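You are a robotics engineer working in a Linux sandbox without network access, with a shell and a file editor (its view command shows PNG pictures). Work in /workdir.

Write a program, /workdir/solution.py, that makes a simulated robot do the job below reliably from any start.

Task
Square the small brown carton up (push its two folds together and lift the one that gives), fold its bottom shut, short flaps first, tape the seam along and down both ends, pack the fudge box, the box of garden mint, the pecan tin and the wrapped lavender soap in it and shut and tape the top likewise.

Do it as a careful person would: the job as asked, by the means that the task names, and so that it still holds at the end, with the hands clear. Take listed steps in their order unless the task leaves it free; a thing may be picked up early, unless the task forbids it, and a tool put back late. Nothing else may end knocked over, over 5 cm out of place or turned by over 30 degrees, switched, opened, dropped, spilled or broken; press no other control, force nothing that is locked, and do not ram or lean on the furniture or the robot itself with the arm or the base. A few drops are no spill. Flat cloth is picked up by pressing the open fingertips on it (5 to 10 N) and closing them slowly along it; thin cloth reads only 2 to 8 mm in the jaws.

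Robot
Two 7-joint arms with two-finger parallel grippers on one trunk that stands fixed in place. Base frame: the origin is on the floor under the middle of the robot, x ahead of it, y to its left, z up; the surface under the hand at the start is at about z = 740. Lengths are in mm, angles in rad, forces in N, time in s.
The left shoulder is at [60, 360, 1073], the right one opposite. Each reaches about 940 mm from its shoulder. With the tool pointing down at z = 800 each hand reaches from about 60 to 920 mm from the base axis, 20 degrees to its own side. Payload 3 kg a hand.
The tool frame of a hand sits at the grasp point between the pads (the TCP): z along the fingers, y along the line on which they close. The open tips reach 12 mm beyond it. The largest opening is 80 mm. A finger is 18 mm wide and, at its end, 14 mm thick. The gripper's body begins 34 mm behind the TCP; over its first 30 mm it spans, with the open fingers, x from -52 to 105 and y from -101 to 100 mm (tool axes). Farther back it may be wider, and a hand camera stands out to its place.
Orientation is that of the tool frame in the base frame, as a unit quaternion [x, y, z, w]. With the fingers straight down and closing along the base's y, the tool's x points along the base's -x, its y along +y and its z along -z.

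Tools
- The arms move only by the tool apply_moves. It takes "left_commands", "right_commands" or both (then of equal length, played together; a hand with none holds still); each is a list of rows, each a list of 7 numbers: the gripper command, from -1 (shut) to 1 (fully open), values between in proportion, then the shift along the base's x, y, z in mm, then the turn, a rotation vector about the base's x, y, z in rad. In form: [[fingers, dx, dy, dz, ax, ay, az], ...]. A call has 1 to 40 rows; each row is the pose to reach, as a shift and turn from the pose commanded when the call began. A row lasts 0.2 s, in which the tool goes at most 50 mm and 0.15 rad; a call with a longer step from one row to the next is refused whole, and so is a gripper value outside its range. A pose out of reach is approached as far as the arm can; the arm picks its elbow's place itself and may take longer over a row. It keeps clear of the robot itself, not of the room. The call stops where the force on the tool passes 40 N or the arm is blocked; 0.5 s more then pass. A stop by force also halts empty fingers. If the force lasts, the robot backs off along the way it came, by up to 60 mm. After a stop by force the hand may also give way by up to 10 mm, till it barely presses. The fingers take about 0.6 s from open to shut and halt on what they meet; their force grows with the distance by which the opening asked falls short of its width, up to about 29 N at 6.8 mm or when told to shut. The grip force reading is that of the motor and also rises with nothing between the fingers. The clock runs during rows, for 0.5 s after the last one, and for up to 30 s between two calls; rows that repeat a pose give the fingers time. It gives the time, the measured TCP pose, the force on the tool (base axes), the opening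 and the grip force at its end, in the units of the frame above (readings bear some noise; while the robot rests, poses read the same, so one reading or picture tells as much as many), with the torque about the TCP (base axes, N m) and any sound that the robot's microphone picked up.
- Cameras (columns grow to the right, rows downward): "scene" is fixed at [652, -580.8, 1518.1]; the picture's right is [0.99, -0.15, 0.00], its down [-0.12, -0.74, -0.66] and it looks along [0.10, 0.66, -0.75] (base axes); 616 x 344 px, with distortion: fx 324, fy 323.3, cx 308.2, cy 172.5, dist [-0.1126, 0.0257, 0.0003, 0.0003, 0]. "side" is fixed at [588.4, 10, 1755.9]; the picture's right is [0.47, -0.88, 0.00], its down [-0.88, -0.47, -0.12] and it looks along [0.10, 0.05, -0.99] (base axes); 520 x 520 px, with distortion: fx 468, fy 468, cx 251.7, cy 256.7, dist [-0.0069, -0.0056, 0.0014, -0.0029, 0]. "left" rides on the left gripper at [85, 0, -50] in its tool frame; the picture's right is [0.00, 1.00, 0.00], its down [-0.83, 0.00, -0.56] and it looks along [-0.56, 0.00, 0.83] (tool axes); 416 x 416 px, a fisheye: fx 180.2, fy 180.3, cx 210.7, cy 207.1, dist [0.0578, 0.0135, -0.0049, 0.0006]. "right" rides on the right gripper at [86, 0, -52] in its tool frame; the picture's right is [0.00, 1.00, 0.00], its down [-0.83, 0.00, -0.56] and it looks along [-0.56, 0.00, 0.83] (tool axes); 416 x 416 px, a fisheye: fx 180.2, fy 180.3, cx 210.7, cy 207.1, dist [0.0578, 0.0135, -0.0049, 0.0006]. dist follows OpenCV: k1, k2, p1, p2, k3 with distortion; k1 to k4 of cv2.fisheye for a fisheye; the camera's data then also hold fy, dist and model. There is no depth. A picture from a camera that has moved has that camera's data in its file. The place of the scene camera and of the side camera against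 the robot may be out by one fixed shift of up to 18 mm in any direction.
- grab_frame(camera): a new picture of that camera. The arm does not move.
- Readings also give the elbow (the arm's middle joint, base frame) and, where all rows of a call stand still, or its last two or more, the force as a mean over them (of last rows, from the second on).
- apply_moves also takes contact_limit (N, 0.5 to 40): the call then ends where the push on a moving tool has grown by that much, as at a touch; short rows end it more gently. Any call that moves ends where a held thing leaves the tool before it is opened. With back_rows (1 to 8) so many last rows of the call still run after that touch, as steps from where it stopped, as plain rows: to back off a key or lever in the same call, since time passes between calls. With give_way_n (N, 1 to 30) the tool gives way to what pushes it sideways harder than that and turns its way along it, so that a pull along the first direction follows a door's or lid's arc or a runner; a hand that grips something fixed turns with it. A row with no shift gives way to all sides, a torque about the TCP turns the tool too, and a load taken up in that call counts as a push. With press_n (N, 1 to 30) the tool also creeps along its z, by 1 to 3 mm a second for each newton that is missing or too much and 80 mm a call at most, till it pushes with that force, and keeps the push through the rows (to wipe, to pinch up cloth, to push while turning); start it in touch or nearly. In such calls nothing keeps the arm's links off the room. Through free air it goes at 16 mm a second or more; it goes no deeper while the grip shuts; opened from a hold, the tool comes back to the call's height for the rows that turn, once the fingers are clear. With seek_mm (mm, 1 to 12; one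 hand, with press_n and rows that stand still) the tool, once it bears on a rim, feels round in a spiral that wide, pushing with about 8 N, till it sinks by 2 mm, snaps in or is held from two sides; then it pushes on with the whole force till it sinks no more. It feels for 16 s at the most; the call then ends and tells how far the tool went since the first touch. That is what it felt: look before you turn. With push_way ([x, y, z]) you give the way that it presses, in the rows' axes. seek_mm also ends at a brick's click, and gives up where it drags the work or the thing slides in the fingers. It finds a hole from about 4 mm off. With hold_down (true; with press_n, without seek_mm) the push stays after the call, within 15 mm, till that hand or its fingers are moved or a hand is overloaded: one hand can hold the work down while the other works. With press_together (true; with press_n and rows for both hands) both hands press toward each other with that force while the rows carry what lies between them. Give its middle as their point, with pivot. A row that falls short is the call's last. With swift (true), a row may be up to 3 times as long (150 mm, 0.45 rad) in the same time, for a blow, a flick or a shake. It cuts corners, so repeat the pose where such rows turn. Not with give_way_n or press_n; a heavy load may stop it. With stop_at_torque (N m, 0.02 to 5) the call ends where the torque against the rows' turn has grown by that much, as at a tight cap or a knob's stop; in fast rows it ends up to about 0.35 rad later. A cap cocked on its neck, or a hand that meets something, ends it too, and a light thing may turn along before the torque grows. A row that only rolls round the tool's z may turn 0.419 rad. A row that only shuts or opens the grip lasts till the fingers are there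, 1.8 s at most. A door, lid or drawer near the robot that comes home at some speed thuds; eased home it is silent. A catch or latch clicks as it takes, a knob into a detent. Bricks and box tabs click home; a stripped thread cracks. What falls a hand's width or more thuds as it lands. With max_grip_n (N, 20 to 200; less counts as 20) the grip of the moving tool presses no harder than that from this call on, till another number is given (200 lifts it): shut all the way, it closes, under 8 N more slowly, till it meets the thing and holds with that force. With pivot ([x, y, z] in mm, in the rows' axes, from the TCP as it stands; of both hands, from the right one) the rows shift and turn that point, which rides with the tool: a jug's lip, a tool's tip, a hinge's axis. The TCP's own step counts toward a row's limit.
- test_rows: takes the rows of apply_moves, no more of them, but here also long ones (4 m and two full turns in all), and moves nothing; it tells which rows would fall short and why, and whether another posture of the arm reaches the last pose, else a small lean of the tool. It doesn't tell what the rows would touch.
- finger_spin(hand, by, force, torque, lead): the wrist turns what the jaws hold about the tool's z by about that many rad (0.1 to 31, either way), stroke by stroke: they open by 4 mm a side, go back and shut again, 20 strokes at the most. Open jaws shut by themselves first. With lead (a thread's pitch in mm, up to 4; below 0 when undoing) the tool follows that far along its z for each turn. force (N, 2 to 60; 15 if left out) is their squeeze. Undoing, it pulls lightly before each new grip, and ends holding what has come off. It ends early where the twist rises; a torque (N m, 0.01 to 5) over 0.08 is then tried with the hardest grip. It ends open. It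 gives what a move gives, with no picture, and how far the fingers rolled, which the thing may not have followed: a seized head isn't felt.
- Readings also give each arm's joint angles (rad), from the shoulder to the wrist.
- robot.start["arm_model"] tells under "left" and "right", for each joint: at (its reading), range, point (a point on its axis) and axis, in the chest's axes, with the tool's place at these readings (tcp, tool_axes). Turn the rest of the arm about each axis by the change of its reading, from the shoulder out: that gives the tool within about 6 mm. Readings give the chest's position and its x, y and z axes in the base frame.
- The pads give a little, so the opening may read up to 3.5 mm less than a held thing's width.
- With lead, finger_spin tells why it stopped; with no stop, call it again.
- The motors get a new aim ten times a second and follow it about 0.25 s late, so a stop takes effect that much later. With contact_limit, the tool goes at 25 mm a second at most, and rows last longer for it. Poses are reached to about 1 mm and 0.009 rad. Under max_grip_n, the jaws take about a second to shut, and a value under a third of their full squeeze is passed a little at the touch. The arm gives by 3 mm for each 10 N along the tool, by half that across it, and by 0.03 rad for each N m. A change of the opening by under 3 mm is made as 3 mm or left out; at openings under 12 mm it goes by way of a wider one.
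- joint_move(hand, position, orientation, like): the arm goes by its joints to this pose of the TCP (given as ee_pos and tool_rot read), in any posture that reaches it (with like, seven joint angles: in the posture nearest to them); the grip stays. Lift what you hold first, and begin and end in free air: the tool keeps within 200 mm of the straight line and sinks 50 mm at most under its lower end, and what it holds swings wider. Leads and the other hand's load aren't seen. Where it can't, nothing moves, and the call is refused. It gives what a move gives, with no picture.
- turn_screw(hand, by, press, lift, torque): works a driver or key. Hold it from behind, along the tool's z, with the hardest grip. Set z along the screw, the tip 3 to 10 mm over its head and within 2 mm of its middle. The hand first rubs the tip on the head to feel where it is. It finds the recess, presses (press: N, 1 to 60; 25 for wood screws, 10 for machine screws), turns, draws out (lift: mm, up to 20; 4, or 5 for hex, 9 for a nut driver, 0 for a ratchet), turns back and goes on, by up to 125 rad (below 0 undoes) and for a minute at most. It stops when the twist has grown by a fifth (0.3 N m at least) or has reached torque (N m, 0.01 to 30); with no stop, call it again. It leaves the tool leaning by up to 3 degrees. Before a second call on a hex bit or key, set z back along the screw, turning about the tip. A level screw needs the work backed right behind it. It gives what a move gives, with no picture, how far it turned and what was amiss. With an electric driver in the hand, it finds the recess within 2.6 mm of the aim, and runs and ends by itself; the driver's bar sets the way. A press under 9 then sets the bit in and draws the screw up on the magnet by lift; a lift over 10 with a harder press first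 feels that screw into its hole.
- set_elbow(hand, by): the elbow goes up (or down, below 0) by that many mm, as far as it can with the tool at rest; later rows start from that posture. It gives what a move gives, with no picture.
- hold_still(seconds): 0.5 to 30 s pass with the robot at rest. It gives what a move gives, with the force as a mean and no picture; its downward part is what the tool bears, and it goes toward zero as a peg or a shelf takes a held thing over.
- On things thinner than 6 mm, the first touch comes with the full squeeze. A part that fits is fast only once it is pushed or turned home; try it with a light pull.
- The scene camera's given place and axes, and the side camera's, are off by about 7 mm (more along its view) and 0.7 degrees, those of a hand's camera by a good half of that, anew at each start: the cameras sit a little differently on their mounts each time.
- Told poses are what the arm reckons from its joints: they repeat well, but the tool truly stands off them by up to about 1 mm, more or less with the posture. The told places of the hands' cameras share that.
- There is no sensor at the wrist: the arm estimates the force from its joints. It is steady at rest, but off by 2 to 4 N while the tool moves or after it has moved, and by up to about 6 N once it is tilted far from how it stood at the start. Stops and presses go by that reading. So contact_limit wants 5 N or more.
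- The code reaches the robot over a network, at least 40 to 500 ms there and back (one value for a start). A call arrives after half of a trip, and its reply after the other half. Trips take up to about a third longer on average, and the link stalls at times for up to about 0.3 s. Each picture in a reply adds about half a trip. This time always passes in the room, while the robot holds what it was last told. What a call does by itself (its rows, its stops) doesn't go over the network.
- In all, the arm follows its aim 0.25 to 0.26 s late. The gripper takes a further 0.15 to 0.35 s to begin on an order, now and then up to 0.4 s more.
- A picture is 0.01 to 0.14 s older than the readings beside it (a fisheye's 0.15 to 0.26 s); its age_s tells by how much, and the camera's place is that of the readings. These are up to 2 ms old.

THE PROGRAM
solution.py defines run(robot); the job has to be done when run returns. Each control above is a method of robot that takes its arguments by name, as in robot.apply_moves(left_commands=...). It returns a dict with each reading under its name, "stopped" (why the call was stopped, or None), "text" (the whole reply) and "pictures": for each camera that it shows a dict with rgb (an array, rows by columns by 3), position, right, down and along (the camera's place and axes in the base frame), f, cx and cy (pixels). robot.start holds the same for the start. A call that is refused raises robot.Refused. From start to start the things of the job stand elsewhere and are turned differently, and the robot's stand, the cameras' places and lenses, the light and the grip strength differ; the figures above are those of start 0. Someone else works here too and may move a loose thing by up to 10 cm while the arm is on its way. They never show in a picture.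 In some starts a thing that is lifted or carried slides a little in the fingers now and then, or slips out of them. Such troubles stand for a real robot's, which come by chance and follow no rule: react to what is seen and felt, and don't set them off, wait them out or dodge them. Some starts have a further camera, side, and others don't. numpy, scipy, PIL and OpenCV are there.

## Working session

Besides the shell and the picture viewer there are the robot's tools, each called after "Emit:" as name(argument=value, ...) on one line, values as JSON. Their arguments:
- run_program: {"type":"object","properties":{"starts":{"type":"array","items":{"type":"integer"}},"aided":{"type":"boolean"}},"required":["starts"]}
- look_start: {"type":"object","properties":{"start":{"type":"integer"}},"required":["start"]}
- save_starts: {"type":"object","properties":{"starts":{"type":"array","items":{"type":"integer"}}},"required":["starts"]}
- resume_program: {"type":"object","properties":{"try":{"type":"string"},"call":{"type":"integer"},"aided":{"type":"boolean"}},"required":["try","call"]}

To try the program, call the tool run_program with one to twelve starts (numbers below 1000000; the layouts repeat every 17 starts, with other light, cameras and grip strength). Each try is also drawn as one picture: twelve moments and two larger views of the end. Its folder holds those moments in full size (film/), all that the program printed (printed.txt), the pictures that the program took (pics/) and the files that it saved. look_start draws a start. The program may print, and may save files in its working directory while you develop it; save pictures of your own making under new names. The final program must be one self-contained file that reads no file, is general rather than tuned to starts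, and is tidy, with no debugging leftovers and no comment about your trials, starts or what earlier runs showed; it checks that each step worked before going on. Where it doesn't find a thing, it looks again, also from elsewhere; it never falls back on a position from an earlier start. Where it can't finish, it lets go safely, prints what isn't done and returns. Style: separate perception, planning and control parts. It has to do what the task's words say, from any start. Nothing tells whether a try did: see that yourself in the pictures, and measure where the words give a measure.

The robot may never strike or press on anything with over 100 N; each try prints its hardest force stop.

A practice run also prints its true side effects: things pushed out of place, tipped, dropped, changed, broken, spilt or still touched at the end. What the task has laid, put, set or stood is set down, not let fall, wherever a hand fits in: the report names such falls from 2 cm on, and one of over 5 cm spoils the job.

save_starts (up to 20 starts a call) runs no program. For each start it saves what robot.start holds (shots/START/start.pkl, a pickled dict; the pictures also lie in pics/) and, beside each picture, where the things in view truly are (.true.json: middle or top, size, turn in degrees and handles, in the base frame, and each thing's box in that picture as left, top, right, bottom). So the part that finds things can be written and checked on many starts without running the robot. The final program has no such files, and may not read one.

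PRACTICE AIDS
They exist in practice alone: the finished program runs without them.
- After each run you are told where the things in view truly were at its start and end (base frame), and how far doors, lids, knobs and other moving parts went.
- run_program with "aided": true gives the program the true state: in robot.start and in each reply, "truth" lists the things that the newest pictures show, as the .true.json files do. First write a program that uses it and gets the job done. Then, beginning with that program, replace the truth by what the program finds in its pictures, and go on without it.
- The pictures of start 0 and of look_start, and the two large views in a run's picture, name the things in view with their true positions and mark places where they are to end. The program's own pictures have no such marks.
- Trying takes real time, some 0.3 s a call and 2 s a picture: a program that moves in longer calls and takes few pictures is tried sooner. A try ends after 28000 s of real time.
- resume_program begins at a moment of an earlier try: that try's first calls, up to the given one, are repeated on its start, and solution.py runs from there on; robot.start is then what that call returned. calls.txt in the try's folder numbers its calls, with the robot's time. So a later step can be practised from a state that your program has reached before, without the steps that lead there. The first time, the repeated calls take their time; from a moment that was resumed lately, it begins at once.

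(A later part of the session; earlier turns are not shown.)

```bash
cd /workdir; cat src/c_perception.py
```

```text
# ======================================================================================
# Perception
# ======================================================================================

FINGERS_IN_PICTURE = np.array([(0, 416), (0, 300), (70, 290), (115, 240), (160, 245), (160, 322),
                               (262, 322), (262, 245), (305, 240), (350, 290), (416, 300),
                               (416, 416)], np.int32)
HUES = {'card': (49.5, 75, 0.12, 0.75), 'table': (15, 49.5, 0.1, 0.8), 'red': (-35, 14, 0.5, 9),
        'green': (92, 175, 0.15, 9), 'purple': (-95, -35, 0.15, 9), 'blue': (-160, -100, 0.25, 9),
        'orange': (35, 72, 0.75, 9)}
LABELLED = ('red', 'green', 'purple')


def ramp(value, middle, width):
    return np.clip((value - middle) / width + 0.5, 0, 1)


def sample(image, pixels):
    """The image's values at these pixels, which may come in any shape."""
    flat = pixels.reshape(-1, 2).astype(np.float32)
    padded = np.resize(flat, (len(flat) // 1024 + 1, 1024, 2))
    values = cv2.remap(image, padded, None, cv2.INTER_LINEAR, borderMode=cv2.BORDER_REPLICATE)
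    return values.reshape(-1, *image.shape[2:])[:len(flat)].reshape(
        pixels.shape[:-1] + image.shape[2:])


class Camera:
    """What is learnt about a hand's camera: its colour cast and how it sits on its mount."""

    def __init__(self, picture):
        palm = np.median(picture['rgb'][350:380, 150:270].reshape(-1, 3), 0)
        self.balance = (palm.mean() / palm).astype(np.float32)
        self.mount = np.zeros(6)


class View:
    """A picture of a hand's camera."""

    def __init__(self, picture, camera):
        self.picture, self.camera = picture, camera
        self.rgb = cv2.GaussianBlur(picture['rgb'].astype(np.float32), (0, 0), 0.7) * camera.balance
        red, green, blue = np.log(cv2.GaussianBlur(self.rgb, (0, 0), 0.7) + 3).transpose(2, 0, 1)
        self.hue = np.degrees(np.arctan2(green - blue, red - green))
        self.saturation = np.hypot(green - blue, red - green)
        self.free = np.zeros(self.hue.shape, np.float32)
        cv2.circle(self.free, (round(picture['cx']), round(picture['cy'])), 198, 1, -1)
        cv2.fillPoly(self.free, [FINGERS_IN_PICTURE], 0)
        self.brightness = green - np.median(green[self.free > 0])
        self.told_axes = np.column_stack([picture['right'], picture['down'], picture['along']])
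        self._likeness = {}

    @property
    def eye(self):
        return self.picture['position'] + self.told_axes @ self.camera.mount[:3]

    def project(self, points):
        turn = cv2.Rodrigues(np.radians(self.camera.mount[3:]))[0]
        x, y, z = np.moveaxis((points - self.eye) @ (self.told_axes @ turn), -1, 0)
        r = np.hypot(x, y) + 1e-9
        angle = np.arctan2(r, z)
        scale = angle * np.polyval([*self.picture['dist'][::-1], 1], angle * angle) / r
        return np.stack([self.picture['cx'] + self.picture['f'] * x * scale,
                         self.picture['cy'] + self.picture['fy'] * y * scale], -1)

    def like(self, colour):
        """How much each pixel looks like a thing of this colour, from 0 to 1."""
        if colour not in self._likeness:
            white = ramp(-self.saturation, -0.17, 0.06) * ramp(self.brightness, 0.0, 0.3)
            if colour == 'gun':
                likeness = np.maximum(self._tinted('blue'), self._tinted('orange'))
            elif colour == 'white':
                likeness = white
            else:
                likeness = self._tinted(colour)
            if colour in LABELLED:
                core = cv2.erode(likeness, np.ones((3, 3)))
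                likeness = np.maximum(likeness, cv2.morphologyEx(
                    np.maximum(likeness, white * cv2.dilate(core, np.ones((17, 17)))),
                    cv2.MORPH_CLOSE, np.ones((5, 5))))
            self._likeness[colour] = likeness
        return self._likeness[colour]

    def _tinted(self, colour):
        low, high, pale, deep = HUES[colour]
        return (ramp(self.hue, low, 8) * ramp(-self.hue, -high, 8)
                * ramp(self.saturation, pale, 0.08) * ramp(-self.saturation, -deep, 0.1))


class Edges:
    """The points on a model's edges that a view shows, and which of them are on its outline."""

    def __init__(self, view, blocks, cover=(), only=None):
        self.view = view
        eye = view.eye
        parts = []
        for k, (shape, centre, axes) in enumerate(blocks):
            if only is None or k in only:
                rays = shape.points - axes.T @ (eye - centre)
                rim = (rays * shape.faces_a).sum(1) * (rays * shape.faces_b).sum(1) < 0
                out = np.cross(shape.tangents[rim], rays[rim])
                out *= np.sign((out * (shape.faces_a + shape.faces_b)[rim]).sum(1))[:, None]
                parts.append((np.full(rim.sum(), k), shape.points[rim], out @ axes.T))
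        self.block, self.local, out = map(np.concatenate, zip(*parts))
        out /= np.linalg.norm(out, axis=1)[:, None] + 1e-9
        points = self.placed(blocks)
        depth = np.linalg.norm(points - eye, axis=1)

        def gap(rays, among):
            return (np.min([block.entry(eye, rays) for block in among], 0) - 1) * depth
        behind = gap(points + 2.5 * out - eye, blocks)
        shown = ((gap(points - eye, [*blocks, *cover]) > -1) & (behind > 8)
                 & (sample(view.free, view.project(points)) > 0.9))
        self.block, self.local = self.block[shown], self.local[shown]
        self.points, self.out = points[shown], out[shown]
        self.outline = np.isinf(np.minimum(behind, gap(points + 6 * out - eye, blocks)))[shown]
        self.pixels = view.project(self.points)
        normals = view.project(self.points + self.out) - self.pixels
        self.normals = normals / np.linalg.norm(normals, axis=1)[:, None]

    def placed(self, blocks):
        centres = np.array([block.centre for block in blocks])[self.block]
        axes = np.array([block.axes for block in blocks])[self.block]
        return centres + np.einsum('nij,nj->ni', axes, self.local)

    def across(self, image, offsets):
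        """The image along the normal of each edge point, so many pixels outward from it."""
        pixels = self.pixels[:, None] + self.normals[:, None] * np.asarray(offsets)[:, None]
        along = self.normals[:, None, ::-1] * (1.3, -1.3)
        return sum(sample(image, pixels + along * k) for k in (-1, 0, 1)) / 3

    def strength(self, colour, offsets):
        """How clearly the picture has the expected edge at these offsets."""
        inside, outside = (self.across(self.view.rgb, offsets + d) for d in (-0.8, 0.8))
        step = np.linalg.norm(inside - outside, axis=2)
        brightness = self.across(self.view.rgb, [-2, 0, 2]).mean((1, 2))
        like = self.view.like(colour)
        gate = self.across(like, offsets - 2.2) * np.where(
            self.outline[:, None], 1 - self.across(like, offsets + 2.2), 0.7)
        return step / (brightness[:, None] + 30) * (gate + 0.15)

    def match(self, colour, reach):
        """Finds the edges in the picture, within reach pixels, and weighs them."""
        offsets = np.arange(-reach - 0.5, reach + 0.6, 0.25)
        strength = self.strength(colour, offsets)
        best = (strength * np.exp(-0.5 * (offsets / reach) ** 2)).argmax(1)
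        rows = np.arange(len(best))
        inside, outside = (self.across(self.view.rgb, offsets + d) for d in (-0.8, 0.8))
        step = np.linalg.norm(inside - outside, axis=2)
        best = np.where(np.abs(offsets - offsets[best, None]) <= 1, step, 0).argmax(1)
        self.found = self.pixels + self.normals * offsets[best, None]
        self.weights = np.sqrt(np.clip(strength[rows, best] / 0.12, 0, 1))

    def misses(self, blocks):
        pixels = self.view.project(self.placed(blocks))
        return ((pixels - self.found) * self.normals).sum(1) * self.weights


def agreement(views, thing, cover=()):
    """How well the thing's outline parts its colour from the rest: near 1 if it is there."""
    contrasts = []
    for view in views:
        edges = Edges(view, thing.blocks(), cover)
        inside, outside = edges.across(view.like(thing.colour), [-2.5, 2.5]).T
        contrasts += list((inside - outside)[edges.outline])
    return np.sum(contrasts) / max(len(contrasts), 20)


def search(views, thing, span, step, turns, cover=()):
    """The place on a grid about the thing where its outline fits the pictures best."""
    xs, ys = (np.arange(-(half // step), half // step + 1) * step for half in span)
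    shifts = np.stack(np.meshgrid(xs, ys, [0.0]), -1).reshape(-1, 1, 3)
    likes = [(cv2.GaussianBlur(view.like(thing.colour), (0, 0), 1.0) - 0.3) * view.free
             for view in views]
    best, best_score = thing, -np.inf
    for turn in turns:
        turned = replace(thing, heading=thing.heading + turn)
        scores = np.zeros(len(shifts))
        for view, like in zip(views, likes):
            edges = Edges(view, turned.blocks(), cover)
            chosen = np.flatnonzero(edges.outline)
            if len(chosen) >= 8:
                chosen = chosen[np.linspace(0, len(chosen) - 1, 40).astype(int)]
                for side in (-1, 1):
                    points = edges.points[chosen] + edges.out[chosen] * side * (1 + 0.6 * step)
                    scores -= side * sample(like, view.project(points + shifts)).mean(1)
        if scores.max() > best_score:
            dx, dy, _ = shifts[scores.argmax(), 0]
            best, best_score = turned.moved(thing.x + dx, thing.y + dy, turned.heading), scores.max()
    return best


def refine(views, colour, build, spreads, cover=(), reaches=(5, 3, 2, 1.5)):
    """Fits the changes that build takes, each about as large as its spread, to the edges."""
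    changes = np.zeros(len(spreads))
    for reach in reaches:
        edges = [Edges(view, build(changes).blocks(), cover) for view in views]
        edges = [each for each in edges if len(each.points)]
        for each in edges:
            each.match(colour, reach)

        def misses(trial):
            blocks = build(trial).blocks()
            return np.concatenate([each.misses(blocks) for each in edges] + [np.zeros(0)])
        base = misses(changes)
        slopes = np.column_stack([(misses(changes + nudge) - base) * 100
                                  for nudge in np.diag(spreads / 100)])
        step = np.zeros(len(spreads))
        for _ in range(8):
            weighted = slopes.T / (1 + ((base + slopes @ step) * 3 / reach) ** 2)
            step = -np.linalg.solve(weighted @ slopes + np.eye(len(step)),
                                    weighted @ base + changes / spreads)
        changes = changes + step * spreads
    return build(changes)


def refine_place(views, thing, cover=()):
    def build(changes):
        return thing.moved(*vec(thing.x, thing.y, thing.heading) + changes)
    return refine(views, thing.colour, build, vec(20, 20, 10), cover)


def calibrate(views, carton):
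    """Learns how the cameras sit on their mounts from several views of the flat carton."""
    cameras = list({id(view.camera): view.camera for view in views}.values())

    def build(changes):
        for camera, mount in zip(cameras, changes[3:].reshape(-1, 6)):
            camera.mount = mount
        return carton.moved(*vec(carton.x, carton.y, carton.heading) + changes[:3])
    spreads = np.r_[20, 20, 10, np.tile([3, 3, 3, 0.3, 0.3, 0.3], len(cameras))]
    return refine(views, carton.colour, build, spreads, reaches=(8, 6, 4, 3, 2, 1.5))


def find_flat_carton(views):
    """The flat carton, with +u toward the fold that lifts, which is the farther from the slots."""
    carton = search(views, Carton(700, -100, -90), (200, 350), 16, range(-90, 90, 6))
    carton = refine_place(views, search(views, carton, (16, 16), 4, range(-6, 7, 2)))

    def slot_darkness(carton):
        along = np.arange(-12, 13)
        points = np.array([[carton.point(WIDTH - (LENGTH + WIDTH) / 2 + u, side * v, TABLE + 9)
                            for side in (1, -1) for v in range(60, 120, 4)] for u in along])
        profiles = [sample(view.brightness, view.project(points)).mean(1) for view in views]
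        return sum(np.median(profile) - profile.min() for profile in profiles)
    return max(carton, replace(carton, heading=wrap(carton.heading + 180)), key=slot_darkness)


MAP_X, MAP_Y, MAP_STEP = 380.0, -700.0, 4.0


class Table:
    """Where the table's front edge is, and how far each place on it is from other things."""

    def __init__(self, views, carton):
        xs, ys = MAP_X + MAP_STEP * np.arange(200), MAP_Y + MAP_STEP * np.arange(300)
        grid = np.stack(np.meshgrid(xs, ys, [TABLE], indexing='ij'), -1)[:, :, 0]
        steps, bare, seen = [], 0, 0
        for view in views:
            pixels = view.project(grid)
            free = sample(view.free, pixels)
            colours = np.log(sample(view.rgb, pixels) + 10)
            steps.append(np.linalg.norm(colours[2:] - colours[:-2], axis=2) * free[1:-1])
            bare = np.maximum(bare, sample(view.like('table'), pixels) * free)
            seen = np.maximum(seen, free)
        middle = (ys > -500) & (ys < 300)
        self.edge = xs[1 + np.percentile(sum(steps)[:80, middle], 40, axis=1).argmax()]
        offset = grid - carton.centre
        own = ((np.abs(offset @ carton.u) < (LENGTH + WIDTH) / 2 + 10)
               & (np.abs(offset @ carton.v) < LONG_HEIGHT / 2 + FLAP + 10))
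        taken = (bare < 0.3) & ~own & (grid[..., 0] > self.edge + 12)
        taken = cv2.morphologyEx(taken.astype(np.uint8), cv2.MORPH_OPEN, np.ones((4, 4), np.uint8))
        self.distances = cv2.distanceTransform(1 - taken, cv2.DIST_L2, 5) * MAP_STEP

    def room(self, points):
        """The distance of each point from the nearest other thing, seen from above."""
        return sample(self.distances, (points[..., 1::-1] - (MAP_Y, MAP_X)) / MAP_STEP)


def find_item(views, kind, near, span, cover=(), foot=TRAY_FLOOR):
    """The item near this place, or None."""
    turns = [0] if kind is TIN else range(-90, 90, 15)
    item = search(views, Item(near[0], near[1], 0, kind, foot), span, 6, turns, cover)
    item = refine_place(views, search(views, item, (6, 6), 3, (-8, -4, 0, 4, 8), cover), cover)
    return item if agreement(views, item, cover) > 0.0 else None


def find_gun(views, near, span):
    """The tape gun near this place, or None."""
    gun = search(views, Gun(near[0], near[1], 0), span, 10, range(-180, 180, 10))
    gun = refine_place(views, search(views, gun, (12, 12), 3, range(-9, 10, 3)))
    return gun if agreement(views, gun) > 0.0 else None


def scan_flap(views, carton, flap):
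    """The carton with this flap at the angle that the pictures bear out best."""
    def support(angle):
        blocks = carton.with_flaps([flap], angle).blocks()
        total = -((angle - carton.flaps[flap]) / 60) ** 2
        for view in views:
            edges = Edges(view, blocks, only=[4 + flap])
            if len(edges.points):
                strength = edges.strength('card', np.arange(-1.5, 1.6, 0.75)).max(1)
                total += (np.minimum(strength / 0.15, 1) - 0.4).sum()
        return total
    return carton.with_flaps([flap], max(range(-100, 101, 4), key=support))


def fit_carton(views, guess, loose):
    """The carton close to the guess, with the angles of the flaps that may stand anyhow."""
    carton = search(views, guess, (20, 20), 5, range(-9, 10, 3))
    if carton.stance == LYING:
        def lying(corner):
            shift = carton.u * WIDTH / 2 * (cos(corner) - cos(carton.corner))
            return replace(carton, x=carton.x + shift[0], y=carton.y + shift[1], corner=corner)
        carton = max(map(lying, [carton.corner, *range(2, 120, 6)]),
                     key=lambda each: agreement(views, each))
    carton = refine_place(views, carton)
    for flap in loose:
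        carton = scan_flap(views, carton, flap)
    start = carton

    def build(changes):
        return replace(start.moved(*vec(start.x, start.y, start.heading) + changes[:3]),
                       corner=start.corner + changes[3], flaps=tuple(start.flaps + changes[4:8]),
                       other_flaps=tuple(start.other_flaps + changes[8:]))
    return refine(views, 'card', build, np.r_[10, 10, 5, 3, [5] * 4, [1] * 4], reaches=(4, 3, 2, 1.5))


def find_carton(views, guesses, loose):
    """The carton at or near one of the guesses, the likeliest of them first; or None."""
    best, best_score = None, 0.0
    for wide in (False, True):
        for guess in guesses:
            if wide:
                guess = search(views, guess, (150, 150), 12, range(-90, 90, 10))
            carton = fit_carton(views, guess, loose)
            score = agreement(views, carton)
            if score > 0.65:
                return carton
            if score > best_score:
                best, best_score = carton, score
    return best
```

```bash
cd /workdir; cat src/d_planning.py
```

```text
# ======================================================================================
# Planning: places for the carton
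# ======================================================================================

ACROSS, ALONG = -110.0, -20.0
FLAT_LENGTH, FLAT_WIDTH = LENGTH + WIDTH, LONG_HEIGHT + 2 * FLAP
FLAT_OUTLINE = cuboid(FLAT_LENGTH, FLAT_WIDTH, 1, 25).points[:, :2]
SQUARING_ROOM = np.array([(-225, 0), (-200, 50), (-200, -50), (-195, 100), (-195, -100),
                          (205, 0), (225, 0)])


def crowding(table, places, points, wanted):
    """How far these points of a thing fall short of the wanted room, at each x, y and heading."""
    x, y, heading = np.moveaxis(np.asarray(places, float)[..., None], -2, 0)
    c, s = np.cos(np.radians(heading)), np.sin(np.radians(heading))
    u, v = points.T
    room = table.room(np.stack([x + u * c - v * s, y + u * s + v * c], -1))
    return (np.maximum(wanted - room, 0) ** 2).sum(-1)


def place_of(thing):
    return vec(thing.x, thing.y, thing.heading)


def squaring_place(table, carton):
    """A place where the flat carton can be squared: its own, if that will do."""
    best = vec(max(table.edge + 95, 650), -130, -90)
    grid = np.stack(np.meshgrid(range(-30, 31, 15), range(-100, 101, 10), range(-25, 26, 5)), -1)
    places = np.vstack([place_of(carton), best + grid.reshape(-1, 3)])
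    costs = ((((places - best) / (25, 60, 12)) ** 2).sum(1)
             + crowding(table, places, FLAT_OUTLINE, 15) / 100
             + crowding(table, places, SQUARING_ROOM, 15) / 30)
    costs[places[:, 0] < table.edge + 75] += 100
    costs[0] -= 1
    return carton.moved(*places[costs.argmin()])


def sliding_way(table, carton, goal):
    """Places along a way on which the flat carton passes the other things."""
    start, end = place_of(carton), place_of(goal)
    end[2] = start[2] + wrap(end[2] - start[2])
    middle = (start + end) / 2
    grid = np.meshgrid(range(-40, 41, 20), range(-120, 121, 20), vec(-0.5, 0, 0.5) * (end - start)[2])
    vias = middle + np.stack(grid, -1).reshape(-1, 3)
    vias = vias[vias[:, 0] >= min(start[0], end[0], table.edge + 80) - 1]
    ways = np.concatenate([np.linspace(start, vias, 8, False), np.linspace(vias, end, 9)])
    costs = crowding(table, ways, FLAT_OUTLINE, 15).sum(0) + ((vias - middle) ** 2).sum(1) / 10
    return ways[:, costs.argmin()]


def working_place(table, carton, heading, room, y=-110):
    """A place near the table's front edge with this much room around the standing carton."""
    x = max(table.edge + 125, 620)
    ys = np.arange(-220, -20, 5)
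    places = np.column_stack([np.full(len(ys), x), ys, np.zeros(len(ys))])
    costs = crowding(table, places, np.zeros((1, 2)), room) + (ys - y) ** 2 / 20
    return carton.moved(x, float(ys[costs.argmin()]), heading)


# ======================================================================================
# Planning: poses of the hands
# ======================================================================================

CAMERA_IN_HAND = vec(85, 0, -50)
FINGERTIP = vec(9, 14, 12)
WRIST, WRIST_OFFSET, ARM = 210.0, 88.0, 715.0


def shoulder(hand):
    return vec(60, 360 * SIDE[hand], 1073)


def spare_reach(hand, pose):
    x, y, z = pose.R.T @ (pose.p - shoulder(hand))
    return ARM - math.hypot(math.hypot(x, y) - WRIST_OFFSET, z - WRIST)


def within_reach(hand, pose):
    toward = unit(at_height(shoulder(hand) - pose.p, 0))
    return pose.shifted(toward * max(0, 30 - spare_reach(hand, pose)))


def looking(hand, target, side, distance, height):
    """A hand whose camera looks at the target from this heading, distance and height."""
    R = downward(level(side), max(0.0, math.degrees(math.atan2(distance, height)) - 16))
    eye = target + level(side) * distance + Z * height
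    return within_reach(hand, Pose(eye - R @ CAMERA_IN_HAND, R, 80))


def survey_poses(shift=0):
    return [Pose(vec(620 + shift, y, 1170), DOWN, 80) for y in (170, -300)]


def calibration_poses(carton):
    return [[within_reach(hand, Pose(vec(carton.x - 15, carton.y + 175 * SIDE[hand], z),
                                     about(Z, -SIDE[hand] * twist) @ DOWN, 80)) for hand in HANDS]
            for z, twist in ((1000, 90), (900, 160), (900, 20))]


def watching_poses(carton, side=110):
    return [looking(hand, carton.centre, SIDE[hand] * side, 240, 280) for hand in HANDS]


def touching(point, normal, R, grip=0.0):
    """The pose in which the fingertips meet a surface with this normal at this point."""
    corner = -np.clip(R.T @ normal * 8, -1, 1) * (FINGERTIP + Y * grip / 2)
    return Pose(point - R @ at_height(corner, FINGERTIP[2]), R, grip)


def carried(pose, start, end):
    """The pose that rides with a thing from one of its places to another."""
    turn = about(Z, end.heading - start.heading)
    return pose._replace(p=vec(end.x, end.y, 0) + turn @ (pose.p - vec(start.x, start.y, 0)),
                         R=turn @ pose.R)


def carrying(pose, start, end):
    count = 1 + int(max(abs(end.heading - start.heading) / 3.5,
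                        math.hypot(end.x - start.x, end.y - start.y) / 15))
    return [carried(pose, start, start.moved(*place))
            for place in np.linspace(place_of(start), place_of(end), count + 1)[1:]]


def dragging(carton, way):
    """Two fingertips that press on the flat carton and take it along the way."""
    left = 90 - (way[-1, 2] - way[0, 2]) / 2
    poses = [touching(vec(carton.x, carton.y, TABLE + 2 * CARD - 4) + out * 90, Z, downward(out, 12))
             for out in (level(left), -level(left))]
    return [[carried(pose, carton, carton.moved(*place)) for pose in poses] for place in way]


class Squaring:
    """The poses for squaring: the left hand pushes one fold, the right one lifts the other."""

    def __init__(self, carton):
        self.u = carton.u
        self.end = carton.point((LENGTH + WIDTH * cos(carton.corner)) / 2, 0, TABLE + CARD)

    def _fingertip(self, point, way, lean):
        R = downward(way, -lean)
        return Pose(point - R @ (FINGERTIP * (1, 0, 1)), R, 0)

    def pushing(self, corner, squeeze):
        lean = float(np.clip(corner - 18, 0, 52))
        height = 1.5 + 18 * sin(lean)
        fold = self.end - self.u * (LENGTH + WIDTH * cos(corner))
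        inward = squeeze - CARD * sin(corner) + max(0, height - 5) * cos(corner) / sin(corner)
        return self._fingertip(fold + self.u * inward + Z * (height - CARD), self.u, lean)

    def lifting(self, corner, squeeze):
        fold = self.end + Z * WIDTH * sin(corner)
        return self._fingertip(fold + self.u * (CARD * sin(corner) - squeeze) - Z * 7.2, -self.u, -4)

    def both(self, corner, squeeze):
        return self.pushing(corner, squeeze), self.lifting(corner, squeeze)

    def clawing(self, corner, along=0.0, up=0.0):
        """The open hand over the lifted fold: one pad behind it, the other fingertip on top."""
        R = tool_axes(-Z * cos(15) - self.u * sin(15), -self.u)
        fold = (self.end + Z * (WIDTH * sin(corner) + CARD + up)
                + self.u * (CARD * sin(corner) + along))
        return Pose(fold - self.u * 70 / cos(15) - R @ vec(0, 35, FINGERTIP[2]), R, 70)

    def overbending(self, corner, up):
        along = WIDTH * (cos(corner) - cos(88)) - 4
        if corner > 90:
            along -= 18 * cos(corner) / sin(corner)
        return self.clawing(corner, along, up)


def standing_up(carton):
    """The right hand takes the lying tube by its upper near flap and stands it on its far flaps."""
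    away = carton.v
    hinge = carton.centre + (Z * (WIDTH * sin(carton.corner) + CARD) - away * LONG_HEIGHT) / 2
    hinge += carton.u * WIDTH / 2 * cos(carton.corner)
    pinch = Pose(hinge - away * 50, tool_axes(away, -Z), 0)
    pivot = carton.point(0, FLAT_WIDTH / 2, TABLE)
    way = []
    for angle in range(5, 91, 5):
        turn = about(carton.u, -angle)
        back = (FLAT_WIDTH + WIDTH + CARD) / 2 * min(1, angle / 45)
        way.append(Pose(pivot - away * back + turn @ (pinch.p - pivot), turn @ pinch.R, 0))
    return pinch, way


def flap_plane(carton, flap, angle):
    """A flap's hinge, the way out along the flap at this angle, and its outer face's normal."""
    hinge, inward = carton.hinge(flap)
    return hinge, Z * cos(angle) + inward * sin(angle), Z * sin(angle) - inward * cos(angle)


def pinching(carton, flap, angle, camera_way, out=55):
    hinge, along, _ = flap_plane(carton, flap, angle)
    return Pose(hinge + along * out, tool_axes(-along, cross(camera_way, along)), 0)


def on_short_flaps(carton, angle, gap=0.0, out=None):
    """Both hands, shut, on the outer faces of the short flaps, turned so as to pass each other."""
    poses = []
    for flap in (NEAR_END, FAR_END):
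        hinge, along, normal = flap_plane(carton, flap, angle)
        inward = carton.hinge(flap)[1]
        side = cross(Z, inward)
        R = about(side, -15) @ downward(side * sin(50) - inward * cos(50))
        reach = out or np.interp(angle, (0, 50, 90, 135), (62, 55, 38, 36))
        poses.append(touching(hinge + along * reach + normal * (CARD / 2 + gap) - side * 14,
                              normal, R))
    return poses


def on_long_flaps(carton, angle, gap=0.0):
    """Both hands, half open, on the outer faces of the long flaps."""
    poses = []
    for flap in LONG_FLAPS:
        hinge, along, normal = flap_plane(carton, flap, angle)
        R = downward(-carton.hinge(flap)[1], 25)
        point = hinge + along * np.interp(angle, (0, 50, 90), (60, 56, 40)) + normal * (CARD / 2 + gap)
        corner = vec(-np.clip((65 - angle) / 7, -1, 1), 0, 1) * FINGERTIP
        poses.append(Pose(point - R @ corner, R, 50))
    return poses


def inside_long_flaps(carton, angle, gap=0.0):
    """Both hands, half open, on the inner faces of the long flaps."""
    poses = []
    for flap in LONG_FLAPS:
        hinge, along, normal = flap_plane(carton, flap, angle)
        point = hinge + along * np.interp(-angle, (0, 60, 110), (56, 52, 48)) - normal * (CARD / 2 + gap)
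        poses.append(touching(point, -normal, downward(-carton.hinge(flap)[1], 8), 50))
    return poses


def holding_shut(carton):
    """The open left hand across the near end of the seam, a fingertip on each long flap."""
    return touching(carton.top - carton.u * 70, Z, downward(-carton.u, 40)).opened(80)


def steadying(carton):
    """The left hand on the left long flap, clear of the tape gun's way."""
    return touching(carton.top + carton.v * 58, Z, downward(carton.v, 30)).opened(40)


class Rolling:
    """Both hands squeeze the long walls and roll the carton a quarter turn away from the robot."""

    def __init__(self, carton):
        self.v, self.start = carton.v, carton.centre
        u = carton.u
        if carton.stance == ON_FLAPS:
            self.camera, self.leans, self.lift = unit(Z - u), (10, 0), 45
            self.hold = self.camera * 9 - u * 35
            self.after = replace(carton.moved(*carton.point(15, 0, 0)[:2], carton.heading),
                                 stance=ON_END, flaps=carton.other_flaps, other_flaps=(90,) * 4)
        else:
            self.camera, self.leans, self.lift = -u, (0, 10), 25
            self.hold = Z * 45 - u * 44
            self.after = replace(carton.moved(*carton.point(-15, 0, 0)[:2], carton.heading),
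                                 stance=UPRIGHT)

    def hands(self, centre, angle, gap):
        turn = about(self.v, angle)
        lean, camera = np.interp(angle, (0, 90), self.leans), turn @ self.camera
        poses = []
        for side in (self.v, -self.v):
            fingers = -side * cos(lean) - camera * sin(lean)
            R = tool_axes(fingers, cross(fingers, camera))
            point = centre + turn @ self.hold + side * (WIDTH / 2 + CARD + gap)
            poses.append(Pose(point - R @ (FINGERTIP * (1, 0, 1)), R, 60))
        return poses

    def way(self, gap):
        high = self.start + Z * self.lift
        over = at_height(self.after.centre, high[2])
        return [self.hands(high + (over - high) * angle / 90, angle, gap) for angle in range(0, 91, 5)]


GUN_GRIP, GUN_ROLLER = vec(-33, -17, -2), vec(139, -48, 0)
GUN_NOSE = ((-29, 10), (-25, 12))


def gun_axes(heading, pitch):
    """The gun stood up in its working plane, its nose pitched down."""
    return about(Z, heading) @ about(Y, pitch) @ about(X, 90)


def gun_raising(gun):
    """From the grip on the lying gun, the way that stands it up while its nose slides on the table."""
    whole = Rotation.from_matrix(gun_axes(0, 50)).as_rotvec()
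    grip = gun.point(*GUN_GRIP[:2], 0)
    for pull in range(0, 161, 20):
        way = []
        for share in np.linspace(0, 1, 21):
            axes = (about(Z, gun.heading + wrap(ALONG - gun.heading) * min(1, share * 1.5))
                    @ Rotation.from_rotvec(whole * share).as_matrix())
            up = axes[2]
            lowest = min((GUN_ROLLER + Z * z - GUN_GRIP) @ up - radius * math.hypot(up[0], up[1])
                         for z, radius in GUN_NOSE)
            height = TABLE - lowest + max(0, share - 0.65) * 160
            way.append(Pose(at_height(grip - X * pull * min(1, share * 1.5), height), axes @ DOWN, 0))
        if min(spare_reach('right', pose) for pose in way[4:]) > 25:
            break
    return way


def taping(carton, along, up, pitch):
    """The right hand with the gun's roller in the plane of the seam, from the middle of the top."""
    axes = gun_axes(carton.heading, pitch)
    roller = carton.top + carton.u * along + Z * up
    return Pose(roller + axes @ (GUN_GRIP - GUN_ROLLER), axes @ DOWN, 0)


class Packing(NamedTuple):
    """How an item is held and where it goes. The palm only fits in the middle of the carton, so the
    things lie in two stacks side by side, and the hand leans to keep its camera over the wall."""
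    kind: Kind
    lengthwise: bool
    lean: float
    off_middle: float
    across: float
    release_height: float
    foot: float

    @property
    def span(self):
        return self.kind.length if self.lengthwise else self.kind.width

    def grips(self, item):
        """The poses in which the left hand can take the item, the handiest first."""
        if self.kind is TIN:
            ways = [unit(at_height(item.point(0, 0, 0) - shoulder('left'), 0))]
        else:
            ways = [item.v, -item.v] if self.lengthwise else [item.u, -item.u]
        top = item.point(0, 0, item.foot + self.kind.height + 2)
        poses = [Pose(top + way * self.off_middle, downward(way, -self.lean), min(80, self.span + 22))
                 for way in ways]
        return sorted(poses, key=lambda pose: abs(wrap(heading_of(pose.R[:, 0]) - 40)))

    def release(self, carton):
        return Pose(carton.point(0, self.across, self.release_height),
                    downward(carton.v, -self.lean), 0)

    def packed(self, carton):
        x, y, _ = carton.point(0, self.across - self.off_middle, 0)
        return Item(x, y, carton.heading + (0 if self.lengthwise else 90), self.kind, self.foot)


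PACKINGS = (Packing(FUDGE, False, 12, 27, -6, 790, 747), Packing(MINT, True, 24, 0, 40, 789, 747),
            Packing(TIN, False, 18, 0, 40, 827, 787), Packing(SOAP, False, 10, 25, -8, 804, 779))
```

```bash
cd /workdir; cat src/e_control.py src/f_job.py
```

```text
# ======================================================================================
# Control
# ======================================================================================

MID_TWIST = {'left': -78.0, 'right': 62.0}
READY_JOINTS = (0.0, 0.2, 0.0, 1.8, 0.0, 1.1, 0.0)


def swing_and_twist(hand, R):
    """A rotation as its swing from straight down and its twist within the wrist's range."""
    axis = np.cross(-Z, R[:, 2])
    size = np.linalg.norm(axis)
    swing = axis / size * math.atan2(size, -R[2, 2]) if size > 1e-9 else axis
    rest = Rotation.from_rotvec(-swing).as_matrix() @ R @ DOWN.T
    twist = wrap(heading_of(rest[:, 0]) - MID_TWIST[hand]) + MID_TWIST[hand]
    return vec(swing[0], swing[1], twist)


def turning(hand, start, end):
    """The rotation at a share of the way between two, never through the wrist's stop."""
    if min(start[2, 2], end[2, 2]) > -0.5:
        whole = Rotation.from_matrix(end @ start.T).as_rotvec()
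        return lambda share: Rotation.from_rotvec(whole * share).as_matrix() @ start
    a, b = swing_and_twist(hand, start), swing_and_twist(hand, end)

    def rotation(share):
        x, y, twist = a + (b - a) * share
        return Rotation.from_rotvec((x, y, 0)).as_matrix() @ about(Z, twist) @ DOWN
    return rotation


def angle_between(A, B):
    return Rotation.from_matrix(B @ A.T).magnitude()


class Arms:
    """Moves the hands through poses and keeps the newest readings."""

    def __init__(self, robot):
        self.robot = robot
        self.reading = robot.start
        self.heard = []
        self.aim = {hand: self.measured(hand) for hand in HANDS}

    def measured(self, hand):
        R = Rotation.from_quat(self.reading[hand + '_tool_rot']).as_matrix()
        return Pose(vec(*self.reading[hand + '_ee_pos']), R, self.width(hand))

    def width(self, hand):
        return self.reading[hand + '_gripper_width']

    def force(self, hand):
        return vec(*self.reading[hand + '_ft_force'])

    def move(self, left=None, right=None, step=47.0, turn=0.135, may_stop=False, **options):
        """Takes the hands through a pose or a list of poses each; says if they got there."""
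        ways = {hand: [way] if isinstance(way, Pose) else list(way)
                for hand, way in zip(HANDS, (left, right)) if way is not None}
        rows = self._rows(ways, step, turn)
        self.heard = []
        for first in range(0, max(map(len, rows.values())), 40):
            fault = self._play({hand: rows[hand][first:first + 40] for hand in rows}, options)
            if fault and may_stop:
                return False
            if fault:
                raise Trouble(fault)
        return True

    def move_one(self, hand, way, **options):
        return self.move(**{hand: way}, **options)

    def move_pairs(self, pairs, **options):
        return self.move([pair[0] for pair in pairs], [pair[1] for pair in pairs], **options)

    def set_grip(self, hand, grip, **options):
        self.move_one(hand, self.aim[hand].opened(grip), **options)

    def wait(self, seconds):
        self.reading = self.robot.hold_still(seconds=seconds)

    def unwind(self, hand):
        """Puts the arm back in its usual posture, with the hand where it is."""
        joints = self.reading[hand + '_joint angles']
        if abs(joints[2]) < 0.5:
            return
        aim = self.aim[hand]
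        try:
            self.reading = self.robot.joint_move(
                hand=hand, position=aim.p.tolist(), like=list(READY_JOINTS),
                orientation=Rotation.from_matrix(aim.R).as_quat().tolist())
        except self.robot.Refused:
            pass

    def picture(self, hand):
        return self.robot.grab_frame(camera=hand)['pictures'][hand]

    def _rows(self, ways, step, turn):
        rows = {hand: [] for hand in ways}
        last = {hand: self.aim[hand] for hand in ways}
        for k in range(max(map(len, ways.values()))):
            goal = {hand: way[min(k, len(way) - 1)] for hand, way in ways.items()}
            turns = {hand: turning(hand, last[hand].R, goal[hand].R) for hand in ways}
            count = 1
            for hand in ways:
                samples = [turns[hand](i / 6) for i in range(7)]
                rate = 6 * max(map(angle_between, samples, samples[1:]))
                length = np.linalg.norm(goal[hand].p - last[hand].p)
                count = max(count, math.ceil(length / step), math.ceil(rate / turn))
            for hand in ways:
                a, b = last[hand], goal[hand]
                rows[hand] += [Pose(a.p + (b.p - a.p) * i / count, turns[hand](i / count), b.grip)
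                               for i in range(1, count + 1)]
            last = goal
        return rows

    def _play(self, rows, options):
        """One call of the robot; gives what went wrong in it, if anything did."""
        commands = {}
        for hand, poses in rows.items():
            aim = self.aim[hand]
            commands[hand + '_commands'] = [
                [float(np.clip(pose.grip / 40 - 1, -1, 1)), *(pose.p - aim.p).tolist(),
                 *Rotation.from_matrix(pose.R @ aim.R.T).as_rotvec().tolist()] for pose in poses]
        self.reading = self.robot.apply_moves(**commands, **options)
        text = self.reading['text']
        for line in text.splitlines():
            if 'heard:' in line:
                self.heard += line.split('heard:')[1].replace(',', ' ').split()
        fault = self.reading['stopped']
        for hand, poses in rows.items():
            self.aim[hand] = poses[-1]
            miss = np.linalg.norm(self.measured(hand).p - poses[-1].p)
            if not fault and 'out of reach' in text and miss > 6:
                fault = f'the {hand} hand could not reach its place'
        if fault or 'press_n' in options:
            for hand in rows:
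                self.aim[hand] = self.measured(hand).opened(self.aim[hand].grip)
        return fault


# ======================================================================================
# The job
# ======================================================================================

def raised(poses, by):
    return [pose.shifted(Z * by) for pose in poses]


class Job:
    def __init__(self, robot):
        self.arms = Arms(robot)
        self.cameras = {}
        self.table = self.carton = self.gun = None
        self.items = {}

    def steps(self):
        return [('finding the things', self.survey),
                ('squaring the carton', self.square),
                ('standing the carton up', self.stand_up),
                ('folding the bottom shut', self.fold_shut),
                ('taping the bottom', self.tape),
                ('turning the carton over', self.turn_over),
                ('opening the top', self.open_top),
                *[(f'packing the {each.kind.name}', partial(self.pack, each)) for each in PACKINGS],
                ('folding the top shut', self.fold_shut),
                ('taping the top', self.tape)]

    # ---- looking, trying again and letting go

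    def view(self, hand):
        picture = self.arms.picture(hand)
        if hand not in self.cameras:
            self.cameras[hand] = Camera(picture)
        return View(picture, self.cameras[hand])

    def views_from(self, poses):
        self.arms.move(*poses)
        return [self.view(hand) for hand in HANDS]

    def look(self, *others, loose=range(4)):
        """Finds the carton anew: where it should be, or else as it was or may have become."""
        for side in (110, 140, 85):
            views = self.views_from(watching_poses(self.carton, side))
            found = find_carton(views, [self.carton, *others], loose)
            if found:
                self.carton = found
                for hand in HANDS:
                    self.arms.unwind(hand)
                return
        raise Trouble('the carton is not to be seen')

    def until(self, done, act, tries=3, loose=range(4)):
        """Does something to the carton and looks at it, until it is as wanted."""
        for _ in range(tries):
            if done():
                return
            before = self.carton
            try:
                act()
            except Trouble as trouble:
                print(f'Starting the step anew: {trouble}')
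                self.withdraw()
            self.look(before, loose=loose)
        if not done():
            raise Trouble('the carton does not come out as it should')

    def withdraw(self):
        """Opens the jaws a little and draws both hands back along their fingers and up."""
        arms = self.arms
        poses = [arms.measured(hand) for hand in HANDS]
        poses = [pose.opened(min(80, pose.grip + 14)) for pose in poses]
        arms.move(*poses, may_stop=True)
        poses = [pose.shifted(-pose.R[:, 2] * 40) for pose in poses]
        arms.move(*poses, step=15, may_stop=True)
        arms.move(*[pose.at_height(max(pose.p[2], 1080)) for pose in poses], step=25, may_stop=True)

    # ---- finding the things

    def survey(self):
        views = self.views_from(survey_poses())
        carton = find_flat_carton(views)
        close = [view for poses in calibration_poses(carton) for view in self.views_from(poses)]
        self.carton = calibrate(views + close, carton)
        self.table = Table(views, self.carton)
        self.gun = find_gun(views[1:], (700, -420), (200, 200))
        for kind in KINDS:
            self.items[kind] = find_item(views[:1], kind, (680, 220), (220, 220))

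    # ---- squaring and standing up

    def square(self):
        self.until(lambda: squaring_place(self.table, self.carton) == self.carton, self.drag, 5, ())
        self.until(lambda: self.carton.corner > 75, self.push_folds, loose=())

    def drag(self):
        arms, carton = self.arms, self.carton
        way = sliding_way(self.table, carton, squaring_place(self.table, carton))
        way = way[np.abs(way[:, 2] - way[0, 2]) <= 60]
        pairs = dragging(carton, way)
        arms.move_pairs([raised(pairs[0], 130), raised(pairs[0], 20)])
        arms.move(*pairs[0], step=5)
        arms.move_pairs(pairs, step=10, turn=0.05)
        self.carton = carton.moved(*way[-1, :2], wrap(way[-1, 2]))
        arms.move(*raised(pairs[-1], 130))

    def push_folds(self):
        arms, carton = self.arms, self.carton
        plan = Squaring(carton)
        arms.move(*raised(plan.both(2, -20), 120))
        arms.move(*plan.both(2, -10), step=20)
        arms.move(*plan.both(2, 14), step=3)
        arms.move_pairs([plan.both(corner, np.interp(corner, (6, 12, 20, 30, 40, 55), (14, 11, 6, 3, 2, 1)))
                         for corner in (*range(4, 21, 2), *range(23, 81, 3))])
        arms.move_pairs([plan.both(corner, -3) for corner in range(76, 19, -4)])
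        arms.move(right=[arms.aim['right'].shifted(carton.u * 8 + Z * 40), plan.clawing(25, 10, 30)])
        arms.move(right=plan.clawing(25, 10, 3), step=15)
        corners = range(25, 89, 3)
        squeezes = np.interp(corners, (20, 40, 55), (4, 2, 1))
        arms.move_pairs([(plan.pushing(corner, squeeze), plan.clawing(corner, -squeeze - corner / 22.5, 1))
                         for corner, squeeze in zip(corners, squeezes)])
        arms.move(right=[arms.aim['right']] * 5, press_n=15, push_way=[0, 0, -1], hold_down=True)
        arms.move(left=arms.aim['left'].shifted(Z * 150 - carton.u * 60), step=20)
        arms.aim['right'] = arms.measured('right').opened(70)
        sunk = arms.aim['right'].p[2] - plan.clawing(88).p[2]
        arms.move(right=[plan.overbending(corner, sunk - 3 * (corner < 120))
                         for corner in range(100, 141, 10)], step=6)
        arms.move(right=[plan.overbending(corner, sunk + 6).shifted(carton.u * 5)
                         for corner in (125, 110, 95, 85)], step=6)
        arms.move(right=arms.aim['right'].shifted(Z * 90 + carton.u * 10))
        x, y, _ = plan.end - carton.u * (LENGTH / 2 + WIDTH * cos(88))
        self.carton = replace(carton, x=x, y=y, corner=88)

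    def stand_up(self):
        self.until(lambda: self.carton.stance != LYING, self.tip_up)

    def tip_up(self):
        arms, carton = self.arms, self.carton
        pinch, way = standing_up(carton)
        standing = replace(carton, stance=ON_FLAPS)
        goal = working_place(self.table, standing, ACROSS + 20, 160)
        ready = pinch.shifted(-carton.v * 70).opened(50)
        arms.move(arms.aim['left'].shifted(Y * 150), [ready.shifted(Z * 130), ready])
        arms.move(right=pinch.opened(50), step=20)
        self.pinch('right')
        arms.move(right=way + carrying(way[-1], standing, goal))
        self.carton = goal
        self.let_flap_go('right')

    def pinch(self, hand):
        self.arms.set_grip(hand, 0, max_grip_n=200)
        if not 0.5 < self.arms.width(hand) < 8:
            raise Trouble('no flap is between the fingers')

    def let_flap_go(self, hand):
        pose = self.arms.aim[hand].opened(50)
        self.arms.move_one(hand, pose)
        self.arms.move_one(hand, pose.shifted(Z * 90))

    # ---- folding

    def fold_shut(self):
        self.carton = self.carton.facing(-90)
        self.until(lambda: min(self.carton.flaps[k] for k in SHORT_FLAPS) > 78, self.fold_short_flaps)
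        goal = working_place(self.table, self.carton, ALONG, 215)
        self.until(lambda: self.is_at(goal) and self.carton.flaps[RIGHT_SIDE] > -15,
                   lambda: self.move_by_flap('right', RIGHT_SIDE, self.carton.u, goal))
        self.until(lambda: self.carton.flaps[LEFT_SIDE] > -15,
                   lambda: self.move_by_flap('left', LEFT_SIDE, -self.carton.u))
        self.until(lambda: min(self.carton.flaps[k] for k in LONG_FLAPS) > 22, self.fold_long_flaps,
                   loose=LONG_FLAPS)

    def is_at(self, goal):
        return np.all(np.abs(place_of(self.carton) - place_of(goal)) < (20, 25, 8))

    def fold_short_flaps(self):
        """Bends both short flaps far into the carton, so that they spring back to about level."""
        arms, carton = self.arms, self.carton
        first = min(0, *(carton.flaps[k] for k in SHORT_FLAPS))
        ready = on_short_flaps(carton, first, 15)
        arms.move_pairs([raised(ready, 80), ready])
        arms.move_pairs([on_short_flaps(carton, angle)
                         for angle in (*np.arange(first, 90, 6), *np.linspace(90, 158, 14))])
        arms.wait(10)
        back = [on_short_flaps(carton, angle, 2, 36) for angle in np.linspace(158, 70, 7)]
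        arms.move_pairs([*back, raised(back[-1], 130)])
        self.carton = carton.with_flaps(SHORT_FLAPS, 88)

    def move_by_flap(self, hand, flap, camera_way, goal=None):
        """Pinches a flap, sets it upright and slides the carton by it."""
        arms, carton = self.arms, self.carton
        angle = carton.flaps[flap]

        def at(angle, out=55):
            return pinching(carton, flap, angle, camera_way, out)
        self.make_room_for(hand)
        arms.move_one(hand, [at(angle, 130).shifted(Z * 40).opened(50), at(angle, 105).opened(50)])
        arms.move_one(hand, at(angle).opened(50), step=15)
        self.pinch(hand)
        if angle < -12:
            arms.move_one(hand, [at(each) for each in np.arange(angle, 28, 5)] + [at(28)] * 10)
            angle = 28
        way = [at(each) for each in np.linspace(angle, 0, 2 + int(abs(angle) / 5))]
        if goal:
            way += carrying(way[-1], carton, goal)
        arms.move_one(hand, way)
        self.carton = carton.with_flaps([flap], 0).moved(*place_of(goal or carton))
        self.let_flap_go(hand)

    def make_room_for(self, hand):
        other = HANDS[hand == 'left']
        self.arms.move_one(other, Pose(vec(560, 60 + 240 * SIDE[other] - 120, 1130), DOWN, 80)
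                           .shifted(Y * SIDE[other] * 60))

    def fold_long_flaps(self):
        arms, carton = self.arms, self.carton
        first = min(0, *(carton.flaps[k] for k in LONG_FLAPS))
        ready = on_long_flaps(carton, first, 20)
        arms.move_pairs([raised(ready, 80), ready])
        arms.move_pairs([on_long_flaps(carton, angle) for angle in np.linspace(first, 90, 20)])
        arms.wait(5)
        back = [on_long_flaps(carton, angle, 3) for angle in np.linspace(85, 20, 12)]
        arms.move_pairs([*back, raised(back[-1], 90)])
        self.carton = carton.with_flaps(LONG_FLAPS, 38)

    # ---- taping

    def tape(self):
        self.until(lambda: min(self.carton.flaps[k] for k in LONG_FLAPS) > 75, self.tape_seam, 1,
                   LONG_FLAPS)

    def tape_seam(self):
        arms, carton = self.arms, self.carton
        hold = holding_shut(carton)
        arms.move(left=[hold.shifted(Z * 110), hold.shifted(Z * 60)])
        arms.move(left=hold.shifted(-Z * 6), step=8)
        self.take_gun()
        at = partial(taping, carton)
        arms.move(right=[at(135, 40, 108).shifted(-carton.v * 130), at(135, 40, 108), at(128, -58, 108)])
        arms.move(right=at(108, -58, 108), step=3)
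        arms.move(right=[at(108, -8, 108), at(106, 2, 85), at(98, 6, 55), at(80, 6, 55)], step=5)
        steady = steadying(carton)
        arms.move(left=[hold.shifted(Z * 30 - carton.u * 20),
                        steady.shifted(Z * 50 + carton.v * 60 - carton.u * 70), steady.shifted(Z * 15)])
        arms.move(left=steady.shifted(-Z * 8), step=5)
        arms.move(right=[at(0, 7, 55), at(-95, 7, 55)], step=6)
        arms.move(right=[at(-108, 9, 55), at(-125, 10, 30), at(-126, -12, -20)], step=5)
        arms.move(right=at(-113, -12, -20), step=3)
        arms.move(right=at(-113, -54, -20), step=3)
        arms.move(right=[at(-135, -54, 0), at(-165, -54, 25), at(-230, -40, 40)], step=8)
        arms.move(left=steady.shifted(Z * 110))
        self.carton = carton.with_flaps(LONG_FLAPS, 90)
        self.put_gun_back()

    def take_gun(self):
        arms = self.arms
        views = []
        for side in (180, 140):
            arms.move(right=looking('right', self.gun.point(0, 0, TABLE + 30), self.gun.heading + side, 50, 220))
            views.append(self.view('right'))
        self.gun = find_gun(views, (self.gun.x, self.gun.y), (130, 130))
        way = gun_raising(self.gun)
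        arms.move(right=way[0].shifted(Z * 70).opened(44))
        arms.move(right=way[0].opened(44), step=20)
        arms.set_grip('right', 0, max_grip_n=200)
        arms.move(right=way)
        arms.move(right=way[-1].at_height(1080))

    def put_gun_back(self):
        arms = self.arms
        way = gun_raising(self.gun)[::-1]
        clear = arms.aim['right']
        arms.move(right=[clear.shifted(Z * 40 - Y * 120), way[0].shifted(Z * 90), *way])
        arms.set_grip('right', 44)
        arms.move(right=[way[-1].opened(44).shifted(Z * 120), way[-1].opened(80).at_height(1080)])

    # ---- turning over and opening

    def turn_over(self):
        self.until(lambda: self.carton.stance == UPRIGHT, self.roll_over)

    def roll_over(self):
        arms = self.arms
        plan = Rolling(self.carton)
        arms.move(*plan.hands(plan.start + Z * 150, 0, 50))
        while self.carton.stance != UPRIGHT:
            plan = Rolling(self.carton)
            arms.move(*plan.hands(plan.start, 0, 20))
            arms.move(*plan.hands(plan.start, 0, -5), step=8)
            arms.move_pairs(plan.way(-5), step=15)
            down = plan.after.centre + Z
            arms.move(*plan.hands(down, 90, -5), step=10)
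            arms.move(*plan.hands(down, 90, 20), step=8)
            self.carton = plan.after
        arms.move(*plan.hands(down + Z * 200, 90, 60))

    def open_top(self):
        self.until(lambda: max(self.carton.flaps[k] for k in LONG_FLAPS) < -55, self.spread_long_flaps)
        goal = working_place(self.table, self.carton, ACROSS, 160, -90)
        self.until(lambda: self.is_at(goal),
                   lambda: self.move_by_flap('right', FAR_END, -self.carton.v, goal))

    def spread_long_flaps(self):
        arms, carton = self.arms, self.carton
        first = max(carton.flaps[k] for k in LONG_FLAPS)
        ready = inside_long_flaps(carton, first, 10)
        arms.move(*raised(ready, 70))
        arms.move(*ready, step=15)
        arms.move_pairs([inside_long_flaps(carton, angle) for angle in np.linspace(first, -125, 26)])
        arms.wait(3)
        back = [inside_long_flaps(carton, angle, 4) for angle in range(-115, -44, 10)]
        arms.move_pairs([*back, raised(back[-1], 90)])
        self.carton = carton.with_flaps(LONG_FLAPS, -70)

    # ---- packing

    def pack(self, packing):
        arms, item = self.arms, self.items[packing.kind]
        self.make_room_for('left')
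        grip = packing.grips(item)[0]
        arms.move(left=[arms.aim['left'].at_height(max(arms.aim['left'].p[2], 985)), grip.at_height(985)])
        views = []
        for height in (170, 90):
            arms.move(left=within_reach('left', grip.shifted(Z * height - grip.R[:, 0] * 40).opened(80)))
            views.append(self.view('left'))
        item = find_item(views, packing.kind, (item.x, item.y), (130, 130))
        grip = packing.grips(item)[0]
        arms.move(left=grip.shifted(Z * 25))
        arms.move(left=grip, step=10)
        arms.set_grip('left', 0, max_grip_n=20)
        arms.move(left=grip.shifted(Z * 30).opened(0), step=15)
        release = packing.release(self.carton)
        arms.move(left=[grip.at_height(985).opened(0), release.at_height(985)])
        arms.move(left=release.at_height(900), step=15)
        arms.move(left=release, step=8)
        release = release.opened(min(80, packing.span + 14))
        arms.move(left=release)
        arms.move(left=release.shifted(Z * 30), step=10)
        arms.move(left=release.at_height(985).opened(80), step=25)
        self.view('left')
        self.look()


def run(robot):
    job = Job(robot)
    steps = job.steps()
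    for k, (name, step) in enumerate(steps):
        try:
            step()
        except (Trouble, robot.Refused) as trouble:
            print(f'Stopped while {name}: {trouble}.')
            print('Not done: ' + ', '.join(name for name, _ in steps[k:]) + '.')
            job.withdraw()
            return
    print('The carton is packed and taped.')
```

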